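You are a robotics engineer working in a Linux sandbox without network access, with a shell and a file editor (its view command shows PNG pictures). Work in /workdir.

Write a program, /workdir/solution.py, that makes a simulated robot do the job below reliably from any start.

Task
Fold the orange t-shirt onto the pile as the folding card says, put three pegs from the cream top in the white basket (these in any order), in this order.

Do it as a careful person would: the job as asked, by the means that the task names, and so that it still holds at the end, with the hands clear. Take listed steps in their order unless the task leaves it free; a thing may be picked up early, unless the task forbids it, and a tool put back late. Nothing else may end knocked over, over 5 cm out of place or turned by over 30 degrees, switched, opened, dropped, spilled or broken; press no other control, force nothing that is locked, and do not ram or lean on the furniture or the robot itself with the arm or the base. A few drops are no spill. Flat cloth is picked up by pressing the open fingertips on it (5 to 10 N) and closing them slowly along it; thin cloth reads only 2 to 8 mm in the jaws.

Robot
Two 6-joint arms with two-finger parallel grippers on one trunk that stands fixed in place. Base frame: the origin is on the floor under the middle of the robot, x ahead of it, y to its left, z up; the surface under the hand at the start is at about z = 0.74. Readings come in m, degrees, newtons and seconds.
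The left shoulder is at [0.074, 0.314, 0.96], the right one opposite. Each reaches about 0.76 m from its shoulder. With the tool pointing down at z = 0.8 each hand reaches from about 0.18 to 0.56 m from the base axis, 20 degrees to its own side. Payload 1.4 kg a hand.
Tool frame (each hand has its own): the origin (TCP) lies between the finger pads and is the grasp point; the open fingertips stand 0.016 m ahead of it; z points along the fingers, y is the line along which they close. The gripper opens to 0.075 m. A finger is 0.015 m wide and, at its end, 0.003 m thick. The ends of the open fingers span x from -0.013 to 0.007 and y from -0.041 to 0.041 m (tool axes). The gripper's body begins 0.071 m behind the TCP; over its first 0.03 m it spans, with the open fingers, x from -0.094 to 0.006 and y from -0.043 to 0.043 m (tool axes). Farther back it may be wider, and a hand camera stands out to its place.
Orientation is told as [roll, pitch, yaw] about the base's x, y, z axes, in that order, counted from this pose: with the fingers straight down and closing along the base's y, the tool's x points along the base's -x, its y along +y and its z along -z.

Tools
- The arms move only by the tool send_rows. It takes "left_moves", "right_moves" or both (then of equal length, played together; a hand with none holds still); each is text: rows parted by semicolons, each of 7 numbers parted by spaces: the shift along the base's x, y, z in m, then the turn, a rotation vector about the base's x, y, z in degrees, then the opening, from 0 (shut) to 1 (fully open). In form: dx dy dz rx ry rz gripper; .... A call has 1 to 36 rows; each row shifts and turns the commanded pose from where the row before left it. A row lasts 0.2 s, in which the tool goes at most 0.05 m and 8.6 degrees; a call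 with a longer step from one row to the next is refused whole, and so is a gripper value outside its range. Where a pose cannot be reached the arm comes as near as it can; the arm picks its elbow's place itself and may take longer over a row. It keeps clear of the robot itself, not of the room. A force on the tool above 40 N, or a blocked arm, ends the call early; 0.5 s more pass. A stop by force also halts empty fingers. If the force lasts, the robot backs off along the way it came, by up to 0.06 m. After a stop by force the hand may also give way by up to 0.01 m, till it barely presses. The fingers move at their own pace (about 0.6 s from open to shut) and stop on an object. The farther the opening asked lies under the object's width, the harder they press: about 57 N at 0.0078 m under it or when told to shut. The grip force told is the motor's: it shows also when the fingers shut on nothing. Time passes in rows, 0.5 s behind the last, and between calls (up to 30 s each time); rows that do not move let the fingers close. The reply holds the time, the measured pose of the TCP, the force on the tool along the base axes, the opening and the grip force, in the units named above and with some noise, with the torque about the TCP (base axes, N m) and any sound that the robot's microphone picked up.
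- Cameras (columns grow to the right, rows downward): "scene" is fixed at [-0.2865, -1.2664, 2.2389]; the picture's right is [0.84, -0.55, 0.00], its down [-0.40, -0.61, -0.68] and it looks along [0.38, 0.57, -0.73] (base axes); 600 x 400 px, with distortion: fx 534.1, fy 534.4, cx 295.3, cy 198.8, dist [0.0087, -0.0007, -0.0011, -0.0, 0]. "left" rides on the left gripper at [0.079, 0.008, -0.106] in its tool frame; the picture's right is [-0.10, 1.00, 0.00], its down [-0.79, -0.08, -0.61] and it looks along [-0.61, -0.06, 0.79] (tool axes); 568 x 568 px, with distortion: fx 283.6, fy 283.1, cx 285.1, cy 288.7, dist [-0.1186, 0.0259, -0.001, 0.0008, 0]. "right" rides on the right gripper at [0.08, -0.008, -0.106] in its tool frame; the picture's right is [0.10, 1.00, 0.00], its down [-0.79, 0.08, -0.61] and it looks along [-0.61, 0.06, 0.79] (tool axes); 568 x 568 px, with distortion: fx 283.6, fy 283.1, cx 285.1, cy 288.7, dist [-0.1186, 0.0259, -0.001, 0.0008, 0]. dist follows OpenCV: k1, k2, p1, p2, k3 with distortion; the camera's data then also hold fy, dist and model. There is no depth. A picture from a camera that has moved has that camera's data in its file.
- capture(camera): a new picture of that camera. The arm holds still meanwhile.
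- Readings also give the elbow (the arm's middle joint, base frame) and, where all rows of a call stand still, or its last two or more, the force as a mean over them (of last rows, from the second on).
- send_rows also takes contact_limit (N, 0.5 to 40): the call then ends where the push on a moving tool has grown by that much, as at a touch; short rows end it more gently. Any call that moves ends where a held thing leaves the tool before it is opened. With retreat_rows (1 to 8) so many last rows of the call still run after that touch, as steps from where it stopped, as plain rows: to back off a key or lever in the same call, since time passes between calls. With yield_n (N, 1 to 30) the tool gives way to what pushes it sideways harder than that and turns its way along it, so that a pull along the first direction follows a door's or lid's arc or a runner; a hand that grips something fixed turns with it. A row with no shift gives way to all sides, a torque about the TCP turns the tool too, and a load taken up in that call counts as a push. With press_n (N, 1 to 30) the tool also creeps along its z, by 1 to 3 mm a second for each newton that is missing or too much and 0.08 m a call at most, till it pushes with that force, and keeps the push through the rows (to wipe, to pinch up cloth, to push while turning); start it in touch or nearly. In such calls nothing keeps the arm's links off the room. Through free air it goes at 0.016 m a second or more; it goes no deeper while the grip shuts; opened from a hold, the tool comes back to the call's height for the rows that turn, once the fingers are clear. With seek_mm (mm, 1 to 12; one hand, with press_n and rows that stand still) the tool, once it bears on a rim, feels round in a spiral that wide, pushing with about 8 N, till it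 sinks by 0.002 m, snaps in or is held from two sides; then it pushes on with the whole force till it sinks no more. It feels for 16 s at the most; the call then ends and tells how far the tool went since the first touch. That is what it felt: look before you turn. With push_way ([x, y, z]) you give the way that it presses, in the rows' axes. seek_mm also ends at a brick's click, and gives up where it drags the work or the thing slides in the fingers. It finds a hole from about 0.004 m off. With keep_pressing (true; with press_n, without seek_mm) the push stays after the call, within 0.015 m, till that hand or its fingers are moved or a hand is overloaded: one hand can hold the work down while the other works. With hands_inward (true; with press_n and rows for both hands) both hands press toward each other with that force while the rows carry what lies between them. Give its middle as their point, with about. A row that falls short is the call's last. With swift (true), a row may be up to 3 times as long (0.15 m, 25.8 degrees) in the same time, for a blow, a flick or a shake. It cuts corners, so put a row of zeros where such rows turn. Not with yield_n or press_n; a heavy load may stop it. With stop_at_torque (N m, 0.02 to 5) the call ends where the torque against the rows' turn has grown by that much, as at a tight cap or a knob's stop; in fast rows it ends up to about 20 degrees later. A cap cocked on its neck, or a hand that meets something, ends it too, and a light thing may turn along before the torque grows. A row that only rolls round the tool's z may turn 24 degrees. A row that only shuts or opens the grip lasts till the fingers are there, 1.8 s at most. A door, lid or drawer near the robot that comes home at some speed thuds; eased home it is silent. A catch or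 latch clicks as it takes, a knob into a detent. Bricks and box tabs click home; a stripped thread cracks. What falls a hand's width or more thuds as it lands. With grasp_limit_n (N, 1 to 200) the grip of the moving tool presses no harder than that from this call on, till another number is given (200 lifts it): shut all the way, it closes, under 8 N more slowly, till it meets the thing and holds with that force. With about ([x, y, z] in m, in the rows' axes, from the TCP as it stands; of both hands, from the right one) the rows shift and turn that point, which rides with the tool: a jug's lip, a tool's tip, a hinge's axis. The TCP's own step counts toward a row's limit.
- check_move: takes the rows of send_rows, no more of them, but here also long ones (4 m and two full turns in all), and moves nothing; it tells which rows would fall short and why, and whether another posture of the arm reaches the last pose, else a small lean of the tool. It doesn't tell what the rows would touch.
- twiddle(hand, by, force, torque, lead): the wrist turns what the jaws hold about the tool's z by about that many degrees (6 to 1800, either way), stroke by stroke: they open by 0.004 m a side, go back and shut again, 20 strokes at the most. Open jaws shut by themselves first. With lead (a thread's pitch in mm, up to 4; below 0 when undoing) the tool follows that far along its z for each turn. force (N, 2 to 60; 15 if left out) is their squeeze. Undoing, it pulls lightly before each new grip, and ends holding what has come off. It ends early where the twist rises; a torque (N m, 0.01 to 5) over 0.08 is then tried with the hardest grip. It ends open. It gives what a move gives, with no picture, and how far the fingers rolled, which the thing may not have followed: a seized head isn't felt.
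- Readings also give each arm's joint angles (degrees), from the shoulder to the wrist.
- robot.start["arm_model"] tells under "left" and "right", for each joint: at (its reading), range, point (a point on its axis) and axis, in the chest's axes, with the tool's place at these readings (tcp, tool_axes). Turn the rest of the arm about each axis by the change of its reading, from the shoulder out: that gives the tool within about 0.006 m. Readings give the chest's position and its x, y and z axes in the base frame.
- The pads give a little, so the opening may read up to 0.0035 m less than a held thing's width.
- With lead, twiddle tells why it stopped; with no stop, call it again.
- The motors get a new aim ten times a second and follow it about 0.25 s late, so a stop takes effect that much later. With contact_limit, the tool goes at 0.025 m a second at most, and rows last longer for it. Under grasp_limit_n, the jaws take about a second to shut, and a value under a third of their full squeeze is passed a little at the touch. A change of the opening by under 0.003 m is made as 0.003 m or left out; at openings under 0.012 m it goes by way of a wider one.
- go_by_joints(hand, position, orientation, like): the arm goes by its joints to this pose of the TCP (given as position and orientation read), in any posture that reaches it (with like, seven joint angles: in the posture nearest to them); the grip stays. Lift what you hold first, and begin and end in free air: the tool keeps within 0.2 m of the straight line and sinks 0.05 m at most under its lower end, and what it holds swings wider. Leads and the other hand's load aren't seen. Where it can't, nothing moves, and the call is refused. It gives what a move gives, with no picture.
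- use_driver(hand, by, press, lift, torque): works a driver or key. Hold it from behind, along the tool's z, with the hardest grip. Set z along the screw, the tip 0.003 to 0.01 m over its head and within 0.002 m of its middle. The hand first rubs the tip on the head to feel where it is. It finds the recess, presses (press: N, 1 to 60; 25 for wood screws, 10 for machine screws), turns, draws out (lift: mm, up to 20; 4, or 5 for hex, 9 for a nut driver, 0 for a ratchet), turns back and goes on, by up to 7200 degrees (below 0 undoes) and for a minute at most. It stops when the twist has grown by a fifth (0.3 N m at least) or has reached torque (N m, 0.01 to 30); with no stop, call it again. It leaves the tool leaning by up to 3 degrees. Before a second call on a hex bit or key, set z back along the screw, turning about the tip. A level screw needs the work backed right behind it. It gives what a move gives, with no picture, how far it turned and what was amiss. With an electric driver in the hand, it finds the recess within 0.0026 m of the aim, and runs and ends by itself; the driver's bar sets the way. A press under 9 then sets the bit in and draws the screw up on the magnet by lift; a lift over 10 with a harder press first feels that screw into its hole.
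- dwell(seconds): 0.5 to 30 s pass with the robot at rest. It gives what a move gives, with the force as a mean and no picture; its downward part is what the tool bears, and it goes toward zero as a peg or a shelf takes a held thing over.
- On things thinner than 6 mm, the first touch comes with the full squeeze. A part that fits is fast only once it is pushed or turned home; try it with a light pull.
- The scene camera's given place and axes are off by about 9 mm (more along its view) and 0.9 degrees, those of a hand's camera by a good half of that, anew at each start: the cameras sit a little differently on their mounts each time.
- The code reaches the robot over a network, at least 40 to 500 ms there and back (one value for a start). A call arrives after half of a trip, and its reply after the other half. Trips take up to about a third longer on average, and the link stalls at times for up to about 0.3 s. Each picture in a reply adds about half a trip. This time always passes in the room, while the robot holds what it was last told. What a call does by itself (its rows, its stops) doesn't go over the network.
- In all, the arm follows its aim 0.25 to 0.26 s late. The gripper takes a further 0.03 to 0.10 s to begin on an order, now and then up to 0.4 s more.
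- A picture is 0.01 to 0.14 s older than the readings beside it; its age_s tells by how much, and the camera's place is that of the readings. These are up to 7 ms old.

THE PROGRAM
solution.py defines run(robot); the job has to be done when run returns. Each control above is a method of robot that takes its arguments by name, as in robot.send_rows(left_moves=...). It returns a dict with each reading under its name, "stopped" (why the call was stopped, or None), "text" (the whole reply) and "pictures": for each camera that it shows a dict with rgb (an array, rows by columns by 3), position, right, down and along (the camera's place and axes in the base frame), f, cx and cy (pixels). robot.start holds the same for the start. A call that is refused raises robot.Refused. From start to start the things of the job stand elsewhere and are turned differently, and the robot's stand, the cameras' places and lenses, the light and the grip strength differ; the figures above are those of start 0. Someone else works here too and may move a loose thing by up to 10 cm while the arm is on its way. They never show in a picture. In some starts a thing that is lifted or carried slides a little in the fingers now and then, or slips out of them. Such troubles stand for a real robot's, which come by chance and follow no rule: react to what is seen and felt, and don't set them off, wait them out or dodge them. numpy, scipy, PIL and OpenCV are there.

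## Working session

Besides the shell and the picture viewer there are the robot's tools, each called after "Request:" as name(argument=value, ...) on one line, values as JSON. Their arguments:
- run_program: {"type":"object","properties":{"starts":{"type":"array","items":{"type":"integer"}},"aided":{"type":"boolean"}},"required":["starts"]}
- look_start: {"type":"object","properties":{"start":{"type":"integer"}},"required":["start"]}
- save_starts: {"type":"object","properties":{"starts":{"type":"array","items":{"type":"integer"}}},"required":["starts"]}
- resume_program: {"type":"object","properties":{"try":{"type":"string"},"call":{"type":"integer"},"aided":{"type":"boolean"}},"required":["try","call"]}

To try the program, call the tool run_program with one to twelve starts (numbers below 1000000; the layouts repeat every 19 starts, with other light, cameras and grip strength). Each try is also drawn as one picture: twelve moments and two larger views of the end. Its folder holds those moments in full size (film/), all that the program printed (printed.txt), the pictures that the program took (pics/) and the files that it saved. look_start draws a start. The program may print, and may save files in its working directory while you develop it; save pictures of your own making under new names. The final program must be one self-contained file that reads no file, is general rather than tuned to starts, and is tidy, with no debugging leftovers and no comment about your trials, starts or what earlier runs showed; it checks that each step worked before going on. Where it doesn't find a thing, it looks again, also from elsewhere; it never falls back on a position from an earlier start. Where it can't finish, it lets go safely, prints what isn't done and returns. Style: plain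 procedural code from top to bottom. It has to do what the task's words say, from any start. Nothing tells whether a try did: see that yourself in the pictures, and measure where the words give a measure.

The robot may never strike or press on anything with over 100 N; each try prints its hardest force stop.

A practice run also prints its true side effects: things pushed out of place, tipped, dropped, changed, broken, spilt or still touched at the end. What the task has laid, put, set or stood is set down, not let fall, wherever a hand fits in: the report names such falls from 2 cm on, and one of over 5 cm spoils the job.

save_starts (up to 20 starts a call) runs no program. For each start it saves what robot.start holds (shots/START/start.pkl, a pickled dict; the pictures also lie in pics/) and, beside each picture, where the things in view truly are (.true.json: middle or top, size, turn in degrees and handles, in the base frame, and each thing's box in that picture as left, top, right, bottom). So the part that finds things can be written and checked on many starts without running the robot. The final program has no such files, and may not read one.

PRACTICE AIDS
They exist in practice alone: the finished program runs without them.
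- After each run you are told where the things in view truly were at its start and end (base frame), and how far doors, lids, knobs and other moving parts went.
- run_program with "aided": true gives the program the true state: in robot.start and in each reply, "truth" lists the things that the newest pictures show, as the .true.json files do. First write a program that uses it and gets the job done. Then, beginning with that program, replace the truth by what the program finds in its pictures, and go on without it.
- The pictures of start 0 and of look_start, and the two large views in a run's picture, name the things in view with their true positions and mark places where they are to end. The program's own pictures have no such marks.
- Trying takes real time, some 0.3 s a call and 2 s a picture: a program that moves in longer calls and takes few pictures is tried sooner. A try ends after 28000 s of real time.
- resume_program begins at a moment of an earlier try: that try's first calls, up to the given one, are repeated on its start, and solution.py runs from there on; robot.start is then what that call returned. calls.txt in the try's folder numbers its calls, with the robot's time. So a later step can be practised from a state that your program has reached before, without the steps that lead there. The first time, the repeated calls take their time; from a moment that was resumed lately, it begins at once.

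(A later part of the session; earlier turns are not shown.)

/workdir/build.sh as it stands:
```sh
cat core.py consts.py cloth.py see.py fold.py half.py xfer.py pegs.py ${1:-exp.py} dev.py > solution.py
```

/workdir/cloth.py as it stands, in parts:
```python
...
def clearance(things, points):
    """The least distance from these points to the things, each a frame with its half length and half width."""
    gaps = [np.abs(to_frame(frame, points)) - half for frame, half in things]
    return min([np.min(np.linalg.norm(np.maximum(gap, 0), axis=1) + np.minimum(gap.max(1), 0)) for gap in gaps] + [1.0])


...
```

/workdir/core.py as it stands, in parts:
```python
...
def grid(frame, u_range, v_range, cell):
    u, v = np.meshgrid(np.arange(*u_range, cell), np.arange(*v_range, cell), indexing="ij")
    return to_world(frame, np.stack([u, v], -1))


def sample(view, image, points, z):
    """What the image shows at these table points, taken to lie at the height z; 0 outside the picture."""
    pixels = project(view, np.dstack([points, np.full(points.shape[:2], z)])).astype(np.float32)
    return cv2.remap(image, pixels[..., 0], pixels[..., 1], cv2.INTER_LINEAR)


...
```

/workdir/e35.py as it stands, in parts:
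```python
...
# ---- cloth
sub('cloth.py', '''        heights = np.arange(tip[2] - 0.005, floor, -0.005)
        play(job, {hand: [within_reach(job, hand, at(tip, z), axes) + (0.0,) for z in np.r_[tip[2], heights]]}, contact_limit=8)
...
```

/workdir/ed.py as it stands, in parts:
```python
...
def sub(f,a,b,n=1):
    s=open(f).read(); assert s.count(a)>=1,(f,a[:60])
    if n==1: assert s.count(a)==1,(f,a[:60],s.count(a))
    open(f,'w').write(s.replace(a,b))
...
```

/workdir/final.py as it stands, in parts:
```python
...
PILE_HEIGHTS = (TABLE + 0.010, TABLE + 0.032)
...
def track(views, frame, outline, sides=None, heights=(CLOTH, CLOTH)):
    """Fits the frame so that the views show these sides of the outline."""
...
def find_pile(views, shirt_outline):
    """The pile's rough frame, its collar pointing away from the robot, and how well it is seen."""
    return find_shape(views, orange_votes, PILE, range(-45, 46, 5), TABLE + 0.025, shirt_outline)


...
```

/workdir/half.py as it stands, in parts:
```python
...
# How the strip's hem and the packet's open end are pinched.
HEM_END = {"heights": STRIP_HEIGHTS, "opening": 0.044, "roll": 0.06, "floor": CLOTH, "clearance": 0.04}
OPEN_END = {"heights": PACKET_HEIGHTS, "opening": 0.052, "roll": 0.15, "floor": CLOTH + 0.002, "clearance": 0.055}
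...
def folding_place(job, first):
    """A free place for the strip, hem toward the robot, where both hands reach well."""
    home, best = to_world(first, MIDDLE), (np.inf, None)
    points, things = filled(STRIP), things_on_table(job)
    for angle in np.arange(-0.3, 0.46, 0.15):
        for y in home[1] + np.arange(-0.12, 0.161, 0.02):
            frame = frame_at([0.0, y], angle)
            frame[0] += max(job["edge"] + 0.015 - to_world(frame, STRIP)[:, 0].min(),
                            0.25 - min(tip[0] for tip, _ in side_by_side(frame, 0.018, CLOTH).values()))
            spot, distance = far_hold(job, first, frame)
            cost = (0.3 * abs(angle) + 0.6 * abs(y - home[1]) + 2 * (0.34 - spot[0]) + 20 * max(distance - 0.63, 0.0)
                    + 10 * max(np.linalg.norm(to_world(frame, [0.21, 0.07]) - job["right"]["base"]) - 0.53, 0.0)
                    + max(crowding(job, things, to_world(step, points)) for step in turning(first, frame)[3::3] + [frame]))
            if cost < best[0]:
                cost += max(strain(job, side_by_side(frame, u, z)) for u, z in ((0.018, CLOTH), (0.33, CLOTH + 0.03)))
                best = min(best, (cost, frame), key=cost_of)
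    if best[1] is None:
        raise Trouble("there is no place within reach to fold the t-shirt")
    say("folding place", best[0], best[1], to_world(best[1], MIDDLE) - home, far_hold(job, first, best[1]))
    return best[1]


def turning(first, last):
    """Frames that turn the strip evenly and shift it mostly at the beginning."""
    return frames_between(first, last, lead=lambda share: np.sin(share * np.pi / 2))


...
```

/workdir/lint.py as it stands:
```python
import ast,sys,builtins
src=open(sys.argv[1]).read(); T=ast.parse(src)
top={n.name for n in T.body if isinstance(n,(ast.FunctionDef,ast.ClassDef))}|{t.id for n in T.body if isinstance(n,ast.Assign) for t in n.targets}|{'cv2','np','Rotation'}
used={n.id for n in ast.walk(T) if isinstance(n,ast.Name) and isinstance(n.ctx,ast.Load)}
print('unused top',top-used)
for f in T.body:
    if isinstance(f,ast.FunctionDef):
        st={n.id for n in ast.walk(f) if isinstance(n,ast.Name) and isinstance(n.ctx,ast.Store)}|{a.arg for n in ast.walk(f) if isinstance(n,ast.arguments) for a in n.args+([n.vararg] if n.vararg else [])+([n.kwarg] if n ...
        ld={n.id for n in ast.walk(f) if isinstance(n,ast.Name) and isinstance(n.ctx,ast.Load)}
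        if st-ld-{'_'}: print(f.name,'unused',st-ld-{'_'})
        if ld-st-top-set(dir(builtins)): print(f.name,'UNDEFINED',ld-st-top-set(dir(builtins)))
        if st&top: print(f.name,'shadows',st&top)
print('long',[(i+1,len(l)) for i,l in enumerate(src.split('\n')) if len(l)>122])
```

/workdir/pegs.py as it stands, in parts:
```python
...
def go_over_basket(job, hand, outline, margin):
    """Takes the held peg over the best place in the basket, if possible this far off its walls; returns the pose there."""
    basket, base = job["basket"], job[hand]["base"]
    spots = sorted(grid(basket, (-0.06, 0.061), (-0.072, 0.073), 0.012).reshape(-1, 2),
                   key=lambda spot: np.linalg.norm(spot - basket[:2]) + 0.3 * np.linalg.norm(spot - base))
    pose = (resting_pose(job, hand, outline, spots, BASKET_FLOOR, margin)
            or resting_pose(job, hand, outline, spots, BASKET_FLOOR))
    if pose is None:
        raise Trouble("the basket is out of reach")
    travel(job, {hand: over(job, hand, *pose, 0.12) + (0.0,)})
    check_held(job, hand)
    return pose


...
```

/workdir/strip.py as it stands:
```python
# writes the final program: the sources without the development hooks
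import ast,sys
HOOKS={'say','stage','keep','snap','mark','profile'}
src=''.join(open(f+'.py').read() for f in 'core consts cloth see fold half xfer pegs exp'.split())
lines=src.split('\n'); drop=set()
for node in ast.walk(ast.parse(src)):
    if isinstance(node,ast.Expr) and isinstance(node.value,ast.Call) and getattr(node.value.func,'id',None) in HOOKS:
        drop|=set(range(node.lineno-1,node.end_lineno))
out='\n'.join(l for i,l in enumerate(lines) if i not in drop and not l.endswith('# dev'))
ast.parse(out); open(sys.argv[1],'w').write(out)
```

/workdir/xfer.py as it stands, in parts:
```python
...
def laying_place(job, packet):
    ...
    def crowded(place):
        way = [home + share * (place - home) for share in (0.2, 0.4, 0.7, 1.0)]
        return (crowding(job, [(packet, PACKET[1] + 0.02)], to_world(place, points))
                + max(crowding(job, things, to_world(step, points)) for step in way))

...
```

```bash
cd /workdir && python3 - <<'E'
import re
from ed import *
for f in ('cloth.py','half.py','xfer.py'):
    s=open(f).read()
    s=re.sub(r'(?<![\w"])clearance(?!\()','hover',s); s=s.replace('"clearance"','"hover"'); open(f,'w').write(s)
sub('half.py','''            cost = (0.3 * abs(angle)''','''            way = turning(first, frame)[3::3] + [frame]
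            cost = (0.3 * abs(angle)''')
sub('half.py','for step in turning(first, frame)[3::3] + [frame]))','for step in way))')
sub('pegs.py','"""Takes the held peg over the best place in the basket, if possible this far off its walls; returns the pose there."""','"""Takes the held peg over a place in the basket, if possible this far off its walls; returns the pose there."""')
E
python3 strip.py final.py; python3 lint.py final.py; grep -n "hover" final.py | cut -c1-150; grep -n -i "dev\b\|start [0-9]\|trial\|earlier\|truth\|open(" final.py; sed -n 1,75p final.py; sed -n '/^def lay_on_pile/,/^def hand_points/p' final.py; sed -n '/^def locate_basket/,$p' final.py
```

```text
unused top {'run'}
long []
658:def touch_down(job, places, force, floor=CLOTH, hover=0.04):
661:    move(job, (FAST, {hand: within_reach(job, hand, tips[hand] + hover * UP, axes) + (opening / FULL_OPEN,)
702:def pinch(job, least, grasp, floor=CLOTH, hover=0.04, rolling=None):
715:        touch_down(job, {hand: places[hand] for hand in empty}, PINCH_FORCE, floor, hover)
730:        lift_off(job, leaving, hover)
787:def slide(job, holds, frames, floor=CLOTH + 0.001, opening=0.008, hover=0.04, force=SLIDE_FORCE):
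795:    touch_down(job, {hand: (tip[:2], axes, opening) for hand, (tip, axes) in first.items()}, force, floor, hover)
804:    lift_off(job, holds, hover)
1220:HEM_END = {"heights": STRIP_HEIGHTS, "opening": 0.044, "roll": 0.06, "floor": CLOTH, "hover": 0.04}
1221:OPEN_END = {"heights": PACKET_HEIGHTS, "opening": 0.052, "roll": 0.15, "floor": CLOTH + 0.002, "hover": 0.055}
1324:                   end["floor"], end["hover"], (heading(frame[2]), end["roll"]))
1409:        slide(job, holds, frames_between(packet, then, CENTRE), CLOTH + 0.005, hover=0.055)
1479:        slide(job, {"right": (CENTRE, yaw, 0.0)}, frames, PILE_TOP + 0.001, opening=0.07, hover=0.05, force=8.0)
"""Folds the orange t-shirt onto the pile as the folding card says, then puts the three pegs into the white basket.

The shirt lies on its front. Its sides are folded in, its hem is laid over its shoulders, and the packet is turned over
onto the pile, which is drawn within both hands' reach for that and then pushed back. The shirt's known outline serves
to calibrate the arms and the cameras, so that all poses below are true ones, of the fingertips, in metres and radians.
A frame is (x, y, angle) on the table; u and v are the coordinates in it.
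"""
import cv2
import numpy as np
from scipy.spatial.transform import Rotation

HANDS = ("left", "right")
SIDE = {"left": 1.0, "right": -1.0}
UP = np.array([0.0, 0.0, 1.0])
DOWN = np.diag([-1.0, 1.0, -1.0])

# The arms: the joints that move, a posture to reckon from, and how the soft joints give and stick.
JOINTS = [0, 1, 3, 4, 5, 6]
SQUARE_ARM = np.radians([0, 0, 90, 90, 90, 0])
STIFFNESS = np.array([80.0, 80.0, 80.0, 10.0, 10.0, 10.0])
FRICTION = np.radians([0.2, 0.85, 0.6, 0.7, 0.4, 0.8])
WRIST_SAG = 0.021
FAST = 0.04

# The grippers: how far the fingertips stand ahead of the TCP, openings in m and forces in N.
TIP = 0.016
FULL_OPEN = 0.075
PINCH = 0.036
PEG_OPENING = 0.042
THINNEST = 0.0012
PINCH_FORCE = 7.0
SLIDE_FORCE = 4.5

# Four corners of the gripper's body and its camera, in the tool's axes, and where each meets the robot's platform.
HAND_CORNERS = np.array([[0, 0.055, -0.071], [0, -0.055, -0.071], [-0.094, 0.055, -0.071], [-0.094, -0.055, -0.071],
                         [0.079, 0, -0.106]])
PLATFORM_FRONT = np.array([0.172, 0.172, 0.172, 0.172, 0.192])
PLATFORM_TOP = np.array([0.93, 0.93, 0.93, 0.93, 0.885])

# Heights; a pair gives that of an edge which faces the camera and that of one which faces away.
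TABLE = 0.74
CLOTH = TABLE + 0.002
PILE_TOP = TABLE + 0.042
BASKET_FLOOR = TABLE + 0.004
BASKET_RIM = TABLE + 0.05
STRIP_HEIGHTS = (TABLE + 0.004, TABLE + 0.006)
PACKET_HEIGHTS = (TABLE + 0.007, TABLE + 0.016)
PILE_HEIGHTS = (TABLE + 0.010, TABLE + 0.032)

# The t-shirt, flat and with its sides folded in to a strip: u from the hem to the collar, v from its middle line.
HALF_OUTLINE = np.array([[0.0, 0.1665], [0.261, 0.1651], [0.2446, 0.2013], [0.3407, 0.2561], [0.3974, 0.1521],
                         [0.4312, 0.066], [0.4423, 0.0527], [0.4308, 0.032], [0.4266, 0.0]])
OUTLINE = np.vstack([HALF_OUTLINE, (HALF_OUTLINE * [1, -1])[-2::-1]])
HALF_STRIP = np.vstack([[[0.0, 0.085], [0.42, 0.096]], HALF_OUTLINE[5:]])
STRIP = np.vstack([HALF_STRIP, (HALF_STRIP * [1, -1])[-2::-1]])
MIDDLE = np.array([0.22, 0.0])
NECK = HALF_OUTLINE[-1]
HALF_WIDTH = 0.09
LANE = 0.06

# The folded t-shirt, the pile and the basket about their centres, and a peg's half length and half width.
CENTRE = np.zeros(2)
CORNERS = np.array([[-1, 1], [1, 1], [1, -1], [-1, -1]])
PACKET = CORNERS * [0.11, 0.094]
PILE = CORNERS * [0.1145, 0.0945]
BASKET = CORNERS * [0.0975, 0.1075]
PEG = np.array([0.036, 0.0085])


class Trouble(Exception):
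    """A step could not be done."""


# ---------------------------------------------------------------- geometry

def lay_on_pile(job, packet):
    """Draws the pile near, turns the packet over onto it, pats it flat and pushes the pile back."""
    measure_pile(job, PILE_TOP, packet)
    home = job["pile"]
    try:
        draw_pile(job, packet)
        turn_over(job, packet)
        park(job, ["left"])
        check_print(job)
        pat_flat(job, "right")
        check_square(job)
    except Trouble:
        free_hands(job)
        park(job, ["left"])
        raise
    finally:
        if not push_home(job, home):
            print("Not done: the pile is not back in its place.")


# ---------------------------------------------------------------- the pegs

def hand_points(tip, axes, opening):
def locate_basket(job, views):
    """Notes where these pictures show the basket; returns how far that is from where it was thought to be, if they do."""
    basket, seen = find_basket(job, views)
    if seen < 0.3:
        return np.inf
    moved, job["basket"] = np.linalg.norm(basket[:2] - job["basket"][:2]), basket
    return moved


def put_in_basket(job, hand, outline):
    """Lays the held peg in the basket, looking at that from afar and from above on the way."""
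    for margin in (0.013, 0.02, 0.027):
        view = look_at(job, hand, job["basket"][:2], 0.0, 0.26, 0.0)
        locate_basket(job, [view])
        pose = go_over_basket(job, hand, outline, margin)
        close = look(job, hand)
        moved = locate_basket(job, [view, close])
        if 0.005 < moved < 0.035:
            pose = go_over_basket(job, hand, outline, margin)
        if moved < 0.035 and lower_peg(job, hand, *pose):
            set_down(job, hand, outline, *pose)
            return
    raise Trouble("the hand does not get into the basket")


def hand_over(job, outline):
    """Lays the peg that the right hand holds on a free place that the left hand reaches."""
    things = things_on_table(job)
    spots = [np.array([x, y]) for x in np.arange(max(job["edge"] + 0.09, 0.3), 0.48, 0.03)
             for y in np.arange(-0.12, 0.13, 0.03)]
    spots.sort(key=lambda spot: max(np.linalg.norm(spot - job[hand]["base"]) for hand in HANDS)
               + 5 * max(0.0, 0.11 - clearance(things, spot[None])))
    pose = resting_pose(job, "right", outline, spots[:6], TABLE)
    if pose is None:
        raise Trouble("there is no free place to hand a peg over")
    travel(job, {"right": over(job, "right", *pose, 0.11) + (0.0,)})
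    if not lower_peg(job, "right", *pose):
        raise Trouble("something lies where a peg is to be handed over")
    peg = set_down(job, "right", outline, *pose)
    park(job, ["right"])
    return peg


def bring_peg(job, peg):
    """Brings one peg into the basket, from the right hand to the left by way of the table where need be."""
    if clearance([(job["pile"], PILE[1])], peg[None, :2]) < -0.01:
        raise Trouble("a peg lies on the pile")
    if np.linalg.norm(peg[:2] - job["left"]["base"]) > max(0.55, np.linalg.norm(peg[:2] - job["right"]["base"])):
        park(job, ["left"])
        peg = hand_over(job, pick_peg(job, "right", peg))
    put_in_basket(job, "left", pick_peg(job, "left", peg))


def gather_pegs(job):
    """Brings pegs to the basket till three are in it and the pictures show no loose one."""
    laid = 0
    for round_ in range(7):
        views = look_around(job, round_ // 2)
        locate_basket(job, views)
        views.append(look_at(job, "left", job["basket"][:2], 0.0, 0.26))
        if locate_basket(job, views) == np.inf:
            continue
        job["pegs"], job["others"] = find_pegs(views)
        loose = [peg for peg in job["pegs"] if not in_basket(job, peg)]
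        if not loose and max(laid, len(job["pegs"])) >= 3:
            return
        park(job, HANDS)
        for peg in sorted(loose, key=lambda peg: (len(tried_at(job, peg)), -peg[1])):
            try:
                bring_peg(job, peg)
                laid += 1
            except Trouble as trouble:
                print("Trying again:", trouble)
                free_hands(job)
                break
    raise Trouble("not all three pegs are in the basket")


# ---------------------------------------------------------------- the job

def run(robot):
    job = begin(robot)
    undone = ["the t-shirt is not folded onto the pile", "the pegs are not in the basket"]
    try:
        shirt = survey(job)
        find_things(job, shirt)
        strip = fold_sides(job, shirt)
        strip, views = turn_strip(job, strip)
        packet = half_fold(job, strip, views)
        packet = turn_packet(job, packet)
        lay_on_pile(job, packet)
        undone.pop(0)
        gather_pegs(job)
    except Exception as trouble:
        print(f"Not done: {' and '.join(undone)}: {trouble}")
        free_hands(job)
    park(job, HANDS)
```

```bash
cd /workdir && sh build.sh && (G='TROUBLE' python3 mock.py 13 2>&1 | cut -c1-200 | tail -3 &  python3 replay.py final.py runs/032_start120; wait); cp final.py solution.py; cp final.py old/final_033.py; for f in core consts cloth see fold half xfer pegs exp dev; do cp $f.py old/${f}_033.py; done
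```

```text
runs/032_start120 233 of 233 worst (np.float64(4.8), 117) 917d9d91 cpu 24
start 13 t 351.6 cpu 29 {'turned.arms': -26, 'end.arms': -26} SHORT {}
```

Request:
run_program(starts=[201,202,203,207,210,217])

```text
start 201: the program ran to its end; ended at 431 s after 246 calls; force stops 0; side effects: none; picture: runs/033_start201/film.png
truly, at the start (base frame, m): orange t-shirt middle [0.515, 0.071, 0.742], its own corners (two of the hem, then the upper outer ends) [[0.671, -0.168, 0.742], [0.338, -0.153, 0.742], [0.268, 0.198, 0.743], [0.773, 0.174, 0.743]], the middle of its top edge [0.525, 0.274, 0.742], 100% lying open; peg middle [0.447, 0.621, 0.746], turned -82.0 degrees; white basket top [0.514, 0.453, 0.744], turned -89.0 degrees; peg middle [0.529, -0.557, 0.746], turned -172.0 degrees; peg middle [0.279, 0.522, 0.746], turned -57.0 degrees; blue scrap tray middle [0.33, -0.56, 0.751], turned -90.0 degrees; new wheel middle [0.315, -0.695, 0.75], turned -90.0 degrees; folded orange t-shirt middle [0.473, -0.306, 0.771], turned -101.0 degrees; folded orange t-shirt middle [0.471, -0.306, 0.75], turned -104.0 degrees; folding card middle [0.753, -0.358, 0.881], turned -90.0 degrees; white basket middle [0.514, 0.453, 0.765], turned -89.0 degrees; gumball machine leaflet middle [0.729, -0.765, 0.873], turned -90.0 degrees
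truly, at the end (base frame, m): orange t-shirt middle [0.464, -0.298, 0.792], its own corners (two of the hem, then the upper outer ends) [[0.581, -0.291, 0.795], [0.564, -0.358, 0.791], [0.479, -0.272, 0.794], [0.495, -0.309, 0.788]], the middle of its top edge [0.562, -0.31, 0.788], 28% lying open; peg middle [0.512, 0.461, 0.75], turned -161.0 degrees; white basket top [0.513, 0.459, 0.744], turned -89.0 degrees; peg middle [0.473, 0.493, 0.75], turned -156.0 degrees; peg middle [0.549, 0.422, 0.75], turned -166.0 degrees; folded orange t-shirt middle [0.471, -0.303, 0.771], turned -101.0 degrees; folded orange t-shirt middle [0.475, -0.306, 0.75], turned -97.0 degrees; blue scrap tray middle [0.33, -0.56, 0.751], turned -90.0 degrees; white basket middle [0.513, 0.459, 0.765], turned -89.0 degrees; new wheel middle [0.315, -0.695, 0.75], turned -90.0 degrees

start 202: the program ran to its end; ended at 570 s after 250 calls; force stops 0; side effects: none; picture: runs/033_start202/film.png
truly, at the start (base frame, m): orange t-shirt middle [0.515, -0.129, 0.742], its own corners (two of the hem, then the upper outer ends) [[0.687, -0.356, 0.742], [0.354, -0.365, 0.742], [0.26, -0.02, 0.743], [0.764, -0.008, 0.743]], the middle of its top edge [0.51, 0.074, 0.742], 100% lying open; peg middle [0.302, -0.567, 0.746], turned 100.0 degrees; white basket top [0.774, 0.462, 0.744], turned 83.0 degrees; peg middle [0.459, 0.412, 0.746], turned -123.0 degrees; peg middle [0.37, 0.468, 0.746], turned 174.0 degrees; folded orange t-shirt middle [0.495, -0.55, 0.771], turned -92.0 degrees; folded orange t-shirt middle [0.493, -0.549, 0.75], turned -95.0 degrees; blue scrap tray middle [0.33, -0.76, 0.751], turned -90.0 degrees
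truly, at the end (base frame, m): orange t-shirt middle [0.483, -0.557, 0.792], its own corners (two of the hem, then the upper outer ends) [[0.594, -0.532, 0.793], [0.593, -0.601, 0.8], [0.494, -0.521, 0.798], [0.501, -0.592, 0.79]], the middle of its top edge [0.576, -0.557, 0.795], 28% lying open; peg middle [0.751, 0.447, 0.75], turned 164.0 degrees; white basket top [0.777, 0.461, 0.744], turned 83.0 degrees; peg middle [0.739, 0.454, 0.762], turned 164.0 degrees; peg middle [0.737, 0.42, 0.75], turned -14.0 degrees; folded orange t-shirt middle [0.488, -0.552, 0.771], turned -90.0 degrees; folded orange t-shirt middle [0.487, -0.553, 0.75], turned -93.0 degrees; blue scrap tray middle [0.33, -0.76, 0.751], turned -90.0 degrees

start 203: the program ran to its end; ended at 500 s after 300 calls; force stops 0; side effects: none; picture: runs/033_start203/film.png
truly, at the start (base frame, m): orange t-shirt middle [0.464, -0.129, 0.742], its own corners (two of the hem, then the upper outer ends) [[0.66, -0.337, 0.742], [0.33, -0.381, 0.742], [0.199, -0.049, 0.743], [0.699, 0.018, 0.743]], the middle of its top edge [0.437, 0.072, 0.742], 100% lying open; peg middle [0.236, 0.353, 0.746], turned 96.0 degrees; peg middle [0.292, -0.524, 0.746], turned -60.0 degrees; peg middle [0.58, 0.479, 0.746], turned -53.0 degrees; folded orange t-shirt middle [0.474, -0.547, 0.771], turned -93.0 degrees; folded orange t-shirt middle [0.472, -0.546, 0.75], turned -95.0 degrees; white basket middle [0.479, 0.278, 0.765], turned -71.0 degrees; blue scrap tray middle [0.28, -0.76, 0.751], turned -90.0 degrees
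truly, at the end (base frame, m): orange t-shirt middle [0.467, -0.54, 0.793], its own corners (two of the hem, then the upper outer ends) [[0.579, -0.518, 0.803], [0.586, -0.558, 0.8], [0.469, -0.549, 0.796], [0.484, -0.531, 0.789]], the middle of its top edge [0.555, -0.528, 0.799], 26% lying open; peg middle [0.438, 0.314, 0.75], turned 30.0 degrees; white basket top [0.482, 0.28, 0.744], turned -71.0 degrees; peg middle [0.495, 0.287, 0.75], turned 177.0 degrees; peg middle [0.464, 0.238, 0.75], turned -10.0 degrees; folded orange t-shirt middle [0.475, -0.545, 0.771], turned -90.0 degrees; white basket middle [0.482, 0.28, 0.765], turned -71.0 degrees; folded orange t-shirt middle [0.473, -0.546, 0.75], turned -93.0 degrees; blue scrap tray middle [0.28, -0.76, 0.751], turned -90.0 degrees
Trying again: the fingers missed a peg
Trying again: the fingers missed a peg

start 207: the program ran to its end; ended at 553 s after 252 calls; force stops 1, the hardest at 40 N; side effects: none; picture: runs/033_start207/film.png
truly, at the start (base frame, m): orange t-shirt middle [0.514, -0.129, 0.742], its own corners (two of the hem, then the upper outer ends) [[0.705, -0.342, 0.742], [0.373, -0.377, 0.742], [0.251, -0.042, 0.743], [0.753, 0.012, 0.743]], the middle of its top edge [0.493, 0.072, 0.742], 100% lying open; peg middle [0.29, -0.518, 0.746], turned 142.0 degrees; white basket top [0.5, 0.258, 0.744], turned -73.0 degrees; peg middle [0.315, 0.261, 0.746], turned -73.0 degrees; peg middle [0.469, 0.472, 0.746], turned 2.0 degrees; folded orange t-shirt middle [0.499, -0.527, 0.771], turned -104.0 degrees; white basket middle [0.5, 0.258, 0.765], turned -73.0 degrees; folded orange t-shirt middle [0.497, -0.525, 0.75], turned -107.0 degrees; blue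 scrap tray middle [0.33, -0.76, 0.751], turned -90.0 degrees
truly, at the end (base frame, m): orange t-shirt middle [0.536, -0.518, 0.792], its own corners (two of the hem, then the upper outer ends) [[0.657, -0.505, 0.796], [0.637, -0.568, 0.792], [0.547, -0.491, 0.793], [0.543, -0.538, 0.787]], the middle of its top edge [0.63, -0.542, 0.791], 29% lying open; peg middle [0.508, 0.262, 0.75], turned -6.0 degrees; white basket top [0.501, 0.26, 0.744], turned -73.0 degrees; peg middle [0.495, 0.309, 0.75], turned -178.0 degrees; peg middle [0.485, 0.215, 0.75], turned 169.0 degrees; white basket middle [0.501, 0.26, 0.765], turned -73.0 degrees; folded orange t-shirt middle [0.546, -0.523, 0.771], turned -101.0 degrees; folded orange t-shirt middle [0.545, -0.52, 0.75], turned -103.0 degrees; blue scrap tray middle [0.33, -0.76, 0.751], turned -90.0 degrees

start 210: the program ran to its end; ended at 451 s after 259 calls; force stops 0; side effects: none; picture: runs/033_start210/film.png
truly, at the start (base frame, m): orange t-shirt middle [0.466, -0.179, 0.742], its own corners (two of the hem, then the upper outer ends) [[0.589, -0.436, 0.742], [0.261, -0.378, 0.742], [0.238, -0.021, 0.743], [0.735, -0.11, 0.743]], the middle of its top edge [0.502, 0.021, 0.742], 100% lying open; peg middle [0.259, -0.539, 0.746], turned -105.0 degrees; white basket top [0.684, 0.414, 0.744], turned 77.0 degrees; peg middle [0.449, 0.437, 0.746], turned 30.0 degrees; peg middle [0.571, 0.237, 0.746], turned 105.0 degrees
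truly, at the end (base frame, m): orange t-shirt middle [0.432, -0.582, 0.791], its own corners (two of the hem, then the upper outer ends) [[0.539, -0.605, 0.801], [0.522, -0.653, 0.792], [0.453, -0.555, 0.799], [0.437, -0.635, 0.79]], the middle of its top edge [0.527, -0.611, 0.798], 28% lying open; peg middle [0.658, 0.447, 0.75], turned -8.0 degrees; white basket top [0.679, 0.413, 0.744], turned 76.0 degrees; peg middle [0.629, 0.398, 0.75], turned -13.0 degrees; peg middle [0.718, 0.374, 0.75], turned -84.0 degrees; folded orange t-shirt middle [0.444, -0.576, 0.771], turned -110.0 degrees; folded orange t-shirt middle [0.445, -0.559, 0.75], turned -110.0 degrees; blue scrap tray middle [0.28, -0.81, 0.751], turned -90.0 degrees

start 217: the program ran to its end; ended at 515 s after 243 calls; force stops 0; side effects: none; picture: runs/033_start217/film.png
truly, at the start (base frame, m): orange t-shirt middle [0.465, 0.008, 0.742], its own corners (two of the hem, then the upper outer ends) [[0.289, 0.233, 0.742], [0.622, 0.247, 0.742], [0.722, -0.096, 0.743], [0.218, -0.117, 0.743]], the middle of its top edge [0.474, -0.194, 0.742], 100% lying open; peg middle [0.415, 0.588, 0.746], turned -40.0 degrees; white basket top [0.421, 0.401, 0.744], turned -86.0 degrees; peg middle [0.446, -0.617, 0.746], turned -135.0 degrees; peg middle [0.249, 0.39, 0.746], turned 150.0 degrees; folded orange t-shirt middle [0.38, -0.346, 0.771], turned -76.0 degrees; folded orange t-shirt middle [0.379, -0.337, 0.75], turned -78.0 degrees; white basket middle [0.421, 0.401, 0.765], turned -86.0 degrees; blue scrap tray middle [0.28, -0.61, 0.751], turned -90.0 degrees; folding card middle [0.7, -0.368, 0.881], turned -91.0 degrees; new wheel middle [0.265, -0.745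, 0.75], turned -90.0 degrees
truly, at the end (base frame, m): orange t-shirt middle [0.372, -0.34, 0.792], its own corners (two of the hem, then the upper outer ends) [[0.469, -0.272, 0.803], [0.472, -0.33, 0.797], [0.383, -0.294, 0.791], [0.391, -0.375, 0.795]], the middle of its top edge [0.471, -0.324, 0.798], 27% lying open; peg middle [0.429, 0.4, 0.75], turned 15.0 degrees; white basket top [0.421, 0.401, 0.744], turned -86.0 degrees; peg middle [0.399, 0.437, 0.75], turned -157.0 degrees; peg middle [0.461, 0.367, 0.75], turned -170.0 degrees; folded orange t-shirt middle [0.387, -0.344, 0.771], turned -79.0 degrees; folded orange t-shirt middle [0.387, -0.336, 0.75], turned -81.0 degrees; white basket middle [0.421, 0.401, 0.765], turned -86.0 degrees; blue scrap tray middle [0.28, -0.61, 0.751], turned -90.0 degrees; folding card middle [0.7, -0.368, 0.881], turned -91.0 degrees
```

```bash
cd /workdir && ls runs/033_start207 runs/033_start207/film; ls runs/033_start207/pics | tail -70 | tr '\n' ' '; grep -v "capture$\|send_rows$" runs/033_start207/calls.txt | head; cat runs/033_start207/printed.txt
```

```text
runs/033_start207:
calls.txt
film
film.png
pics
printed.txt
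solution.py

runs/033_start207/film:
00_0s.png
01_21s.png
02_44s.png
03_76s.png
04_102s.png
05_131s.png
06_167s.png
07_211s.png
08_277s.png
09_372s.png
10_465s.png
11_553s.png
131_left.json 131_left.png 132_right.json 132_right.png 142_left.json 142_left.png 143_right.json 143_right.png 150_right.json 150_right.png 155_right.json 155_right.png 157_right.json 157_right.png 166_right.json 166_right.png 175_right.json 175_right.png 185_right.json 185_right.png 194_right.json 194_right.png 196_left.json 196_left.png 197_right.json 197_right.png 200_left.json 200_left.png 201_right.json 201_right.png 203_left.json 203_left.png 206_left.json 206_left.png 209_left.json 209_left.png 217_left.json 217_left.png 219_left.json 219_left.png 227_left.json 227_left.png 230_left.json 230_left.png 238_left.json 238_left.png 240_left.json 240_left.png 248_right.json 248_right.png 252_right.json 252_right.png 267_left.json 267_left.png 270_left.json 270_left.png 278_left.json 278_left.png 280_left.json 280_left.png 288_left.json 288_left.png 289_right.json 289_right.png 291_left.json 291_left.png 292_right.json 292_right.png 295_left.json 295_left.png 
```

View /workdir/runs/033_start207/film.png

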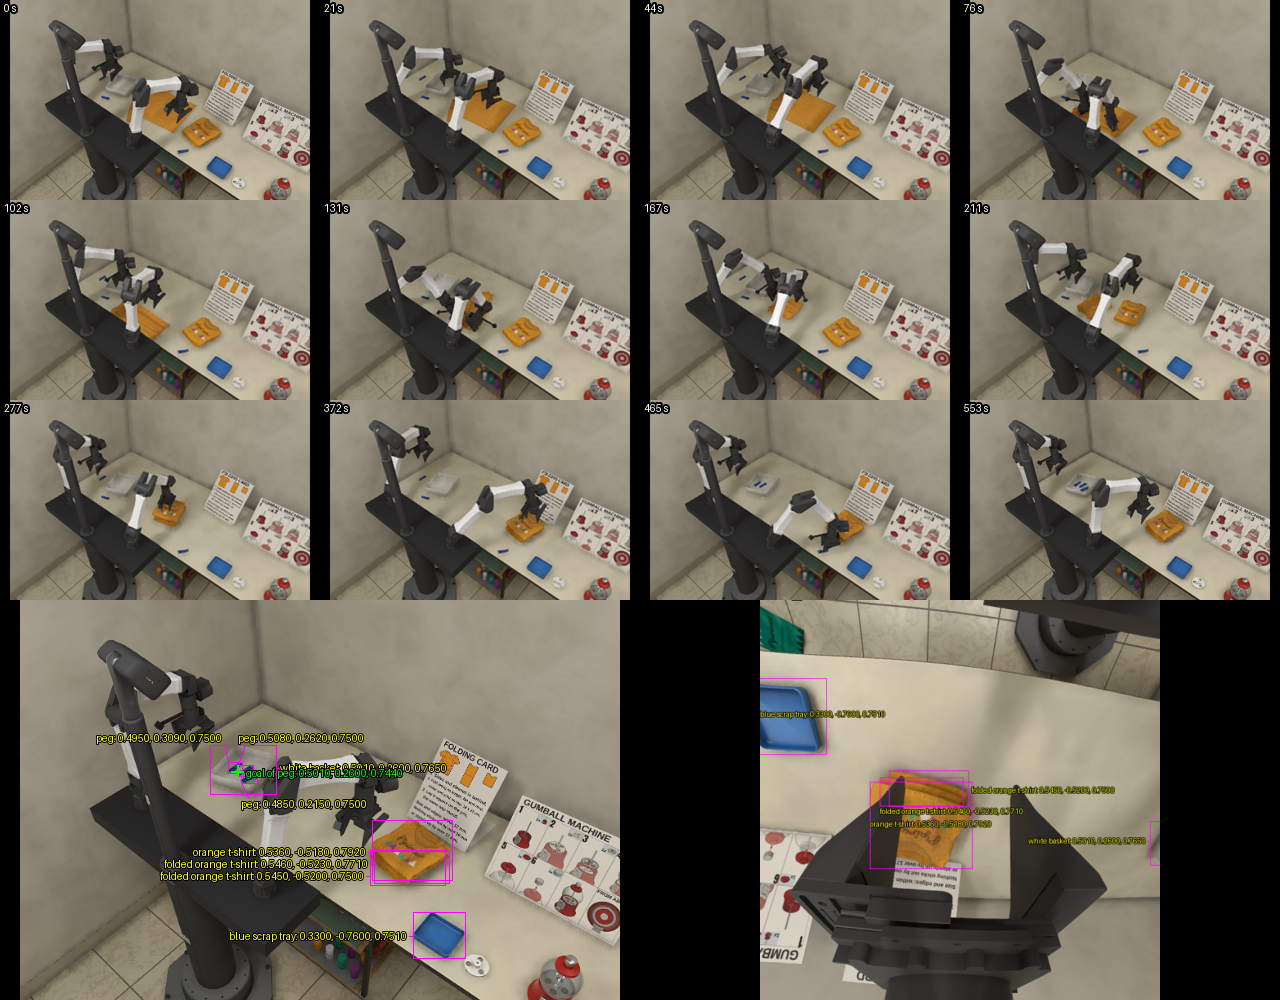

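```bash
cd /workdir && cat > pt.py <<'E'
# pt.py run... : the pile's track in an unaided try, from the right hand's pictures (uncalibrated)
import sys,glob,json,cv2,numpy as np,importlib.util
spec=importlib.util.spec_from_file_location('sol','/workdir/final.py'); M=importlib.util.module_from_spec(spec); spec.loader.exec_module(M)
np.set_printoptions(precision=3,suppress=True)
def view(f):
    p={k:(np.array(v,float) if isinstance(v,list) else v) for k,v in json.load(open(f[:-3]+'json')).items()}; p['rgb']=cv2.imread(f)[...,::-1].copy()
    p['place']=p['position']; p['axes']=np.array([p['right'],p['down'],p['along']]).T; return p
if __name__=='__main__':
  for run in sys.argv[1:]:
    F=sorted(glob.glob(run+'/pics/*.png')); N=[int(f.split('/')[-1][:3]) for f in F]
    for f,n in zip(F,N):
        if 'right' in f and n>90 and n-1 not in N:
            v=view(f); fr,s=M.find_pile([v],None)
            if s>.4: print(run[-3:],n,M.track([v],fr,M.PILE,heights=(M.PILE_HEIGHTS[0],M.PILE_TOP+.012)),round(s,2),v['place'])
E
python3 pt.py runs/033_start207; sed -n 125,175p runs/033_start207/calls.txt | tr '\n' ';' | sed 's/send_rows/m/g; s/capture/C/g'; echo; for r in runs/032_* runs/031_*; do echo $r; sed -n '/^MARK patted/,/^HOME/p' $r/say.txt | grep -E "^(PILE|push |HOME)" | sed -E 's/ (stack|\[\[).*//; s/ +/ /g' | cut -c1-130; done | head -70
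```

```text
207 116 [ 0.513 -0.556 -0.202] 0.81 [ 0.335 -0.502  1.078]
207 126 [ 0.532 -0.245  0.365] 0.81 [ 0.393 -0.261  1.074]
207 150 [ 0.556 -0.222 -1.051] 0.58 [ 0.378 -0.289  1.06 ]
207 155 [ 0.556 -0.224 -1.06 ] 0.58 [ 0.381 -0.29   1.066]
207 157 [ 0.557 -0.224 -1.064] 0.58 [ 0.381 -0.29   1.066]
207 166 [ 0.555 -0.348  0.202] 0.55 [ 0.377 -0.362  1.059]
207 175 [ 0.575 -0.449  0.132] 0.54 [ 0.38  -0.453  1.065]
207 185 [ 0.561 -0.54  -0.099] 0.56 [ 0.342 -0.525  1.069]
207 194 [ 0.581 -0.563 -0.122] 0.56 [ 0.344 -0.517  1.069]
125 288.5 s C;126 293.3 s m;127 295.1 s m;128 296.7 s m;129 298.3 s m;130 299.9 s m;131 302.0 s m;132 306.4 s m;133 306.9 s C;134 312.2 s m;135 314.0 s m;136 315.7 s m;137 317.5 s m;138 319.2 s m;139 321.2 s m;140 325.6 s m;141 326.1 s C;142 330.8 s m;143 333.0 s m;144 334.6 s m;145 337.0 s m;146 338.6 s m;147 340.2 s m;148 342.2 s m;149 346.7 s m;150 347.2 s C;151 351.8 s m;152 353.6 s m;153 355.4 s m;154 357.0 s m;155 358.2 s m;156 360.2 s m;157 364.7 s m;158 365.2 s C;159 367.6 s m;160 368.1 s C;161 368.9 s C;162 371.8 s m;163 372.3 s C;164 373.1 s C;165 375.6 s m;166 376.1 s C;167 379.6 s m;168 382.8 s m;169 383.3 s C;170 385.1 s m;171 386.5 s m;172 387.0 s C;173 388.5 s m;174 389.7 s m;175 393.1 s m;
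runs/032_start114
PILE [ 0.4149 -0.1718 -0.0619] [ 3.8894 14.1124 -42.3077] 168 error [ 1.7035 11.6976 -24.6965] 0.7677112
push [ 0.111 -0.0217]
PILE [ 0.4128 -0.2702 -0.0651] [ 1.2542 12.4888 -23.841 ] 171 error [ 2.3484 12.3425 -10.4468] 0.76004726
push [ 0.1148 -0.0292]
PILE [ 0.4086 -0.3717 -0.0767] [ 0.1576 13.3171 -24.7663] 172 error [ 0.9202 12.0772 -4.6021] 0.7816081
push [0.1231 0.0038]
PILE [ 0.4016 -0.4811 -0.0602] [ -3.0273 13.6249 -29.5713] 168 error [ -1.6368 10.8618 -23.0205] 0.7646294
HOME [-1.4765 8.5718 1.7458] true [ -2.9658 -1.0972 -34.9066] ([-1.0, 10.0], 5, -16, 'top', 29)
runs/032_start116
PILE [ 0.4358 -0.3229 0.2724] [ 2.3505 6.3071 -48.0248] 158 error [ 3.598 4.7072 -20.6847] 0.7585127
push [ 0.119 -0.1373]
PILE [ 0.4644 -0.437 0.2047] [-1.0403 1.1824 21.5852] 172 error [ 0.6028 0.7468 -18.5865] 0.7592647
push [ 0.1182 -0.2153]
PILE [ 0.4785 -0.5491 -0.0259] [ -2.9766 4.8618 -63.3629] 153 error [ 0.1323 2.6696 -22.2935] 0.67735803
push [ 0.1201 -0.2187]
PILE [ 0.4734 -0.6548 -0.2649] [ 5.3999 13.9791 -68.3773] 128 error [-2.5407 4.0245 0.4785] 0.6588983
HOME [ 7.0631 8.8146 21.0636] true [ 8.0326 8.9709 -34.9066] ([3.0, -0.0], 17, 48, 'top', 31)
runs/032_start117
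PILE [ 0.3852 -0.1461 -0.0296] [ 7.7731 17.5482 -58.6886] 123 error [ 7.8789 17.5313 -30.2388] 0.77816457
push [ 0.1256 -0.0548]
PILE [ 0.3882 -0.2477 -0.0767] [ 2.7946 24.0255 -51.0151] 122 error [ 10.8221 14.9388 -42.4673] 0.7966877
push [0.1445 0.1399]
PILE [ 0.3918 -0.371 0.0767] [ -3.8687 20.9863 -45.2048] 120 error [ 7.3694 15.6438 -46.1666] 0.7822586
HOME [ 3.6986 16.3727 -69.8726] true [ 2.0013 -1.9987 -52.3599] ([-6.0, 10.0], 0, 36, 'top', 27)
runs/032_start120
PILE [ 0.484 -0.1939 0.1805] [ 1.6506 2.0474 -25.548 ] 181 error [ 2.3196 3.0176 -5.8552] 0.77239656
push [ 0.1328 -0.2432]
PILE [ 0.5015 -0.3236 -0.0213] [ 6.2692 2.5602 15.8469] 180 error [ 3.5385 5.3213 -15.6322] 0.74891365
push [ 0.134 -0.2494]
PILE [ 0.4863 -0.4581 -0.2842] [ 0.98 -1.3726 -39.0643] 183 error [ 5.1654 3.7789 -16.7385] 0.75949925
HOME [ 24.1875 -9.218 126.209 ] true [24.9826 -3.1416 87.2665] ([-8.0, -5.0], -42, -30, 'top', 30)
runs/032_start130
PILE [ 0.501 -0.1788 0.1145] [ 0.1295 13.1797 -15.4339] 113 error [ 2.8461 15.0351 -15.6552] 0.82290155
push [ 0.1104 -0.0785]
PILE [ 0.5195 -0.2657 0.0676] [ 8.421 23.0441 16.1516] 118 error [ 5.556 16.9965 -10.2049] 0.82659465
push [ 0.1207 -0.2198]
PILE [ 0.516 -0.3644 -0.1978] [ -0.2082 21.9062 -60.9921] 120 error [ 6.3223 16.3071 -13.7596] 0.8117093
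push [ 0.1385 -0.1506]
PILE [ 0.4945 -0.4831 -0.3246] [13.7476 15.2999 8.2834] 113 error [ 9.8543 13.8697 -18.4262] 0.8431485
HOME [ 8.0967 11.6182 88.6446] true [ 2.9521 6.0237 69.8132] ([-14.0, 5.0], -54, -51, 'top', 31)
runs/032_start138
PILE [ 0.425 -0.2871 0.1029] [ 5.8414 3.2258 -77.8211] 162 error [ 5.9038 7.2029 -39.5981] 0.81869274
push [ 0.1155 -0.1306]
PILE [ 0.4362 -0.3981 0.0224] [ -2.1412 3.6449 -27.7261] 173 error [ 6.6532 8.5489 -15.3942] 0.80226445
push [ 0.1149 -0.0563]
PILE [ 0.4376 -0.5136 0.0143] [ -6.8423 -0.9164 -29.6586] 170 error [ 3.7706 8.2353 -23.5184] 0.7939191
push [0.1097 0.0876]
PILE [ 0.4573 -0.6248 0.1822] [ 4.8394 -2.5202 2.4884] 132 error [3.9405 5.7108 4.7587] 0.77023476
HOME [ 5.7659 -7.44 58.812 ] true [ 8.8994 -3.2865 -17.4533] ([-9.0, -0.0], 36, 41, 'top', 30)
runs/031_start105
PILE [ 0.3877 -0.2483 0.1141] [ 3.8481 3.6963 -77.0291] 187 error [ 1.8804 3.4366 -61.8905] 0.78316534
push [ 0.1285 -0.082 ]
PILE [ 0.4041 -0.372 0.0436] [ -2.7913 3.3726 -65.4986] 191 error [ 1.1272 4.7096 -62.5777] 0.76827556
push [0.128 0.0663]
PILE [ 0.421 -0.4964 0.1204] [ -2.8059 2.1097 -66.6006] 224 error [ -2.251 4.2856 -55.666 ] 0.75829846
push [0.1263 0.2073]
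PILE [ 0.4578 -0.6181 0.3838] [ -0.5835 -1.1114 -20.9017] 137 error [ -6.5726 2.5132 -36.6183] 0.72014976
HOME [ 1.9857 -5.5492 1.4725] true [ 7.0074 -4.9896 -34.9066] ([-2.0, -2.0], -23, -28, 'top', 30)
runs/031_start109
PILE [ 0.4634 -0.241 0.1674] [-0.6176 11.8229 32.7827] 192 error [-2.9686 10.5774 77.8791] 0.7665038
push [0.1272 0.0884]
PILE [ 0.4788 -0.3556 0.292 ] [-7.2648 10.6049 68.9278] 192 error [-5.8698 8.9991 80.2293] 0.78571624
push [0.1308 0.0197]
PILE [ 0.5085 -0.4722 0.3234] [-5.0421 9.4918 44.468 ] 169 error [-5.3948 7.2866 76.7511] 0.7726846
push [ 0.1363 -0.0332]
PILE [ 0.5496 -0.6053 0.2619] [ 4.1638 -1.8141 4.4748] 146 error [-0.6368 5.128 32.6937] 0.69048715
HOME [ 3.6204 -7.1606 -7.7192] true [ 5.0229 -9.9885 -17.4533] ([0.0, 6.0], 102, 61, 'top', 35)
runs/031_start110
PILE [ 0.4374 -0.2503 -0.1385] [ 5.2674 5.5939 -13.1718] 172 error [ 5.0423 9.4334 -6.8137] 0.8139635
```

```bash
cd /workdir && cat > pv.py <<'E'
# pv.py out run n... : pictures rectified onto the pile's top level, with a 5 cm grid (x up, y left)
import sys,glob,cv2,numpy as np
from pt import view,M
out,run=sys.argv[1:3]; T=[]
for n in sys.argv[3:]:
    v=view(glob.glob(f'{run}/pics/{int(n):03d}_*.png')[0]); c=v['place'][:2]+[.15,0]; c=np.round(c*20)/20
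    P=M.grid(np.r_[c,np.pi],(-.24,.24),(-.24,.24),.001); im=M.sample(v,v['rgb'],P,.78)[...,::-1].copy()
    for k in range(40,480,50): cv2.line(im,(k,0),(k,480),(255,255,0),1); cv2.line(im,(0,k),(480,k),(255,255,0),1)
    cv2.putText(im,f'{n} centre {c.round(2)}',(5,18),0,.6,(0,0,255),2); T.append(im)
while len(T)%4: T.append(0*T[0])
cv2.imwrite(out,np.vstack([np.hstack(T[i:i+4]) for i in range(0,len(T),4)]))
E
python3 pv.py v/a.png runs/033_start207 116 126 150 157 166 175 185 194
```

```text
(no output)
```

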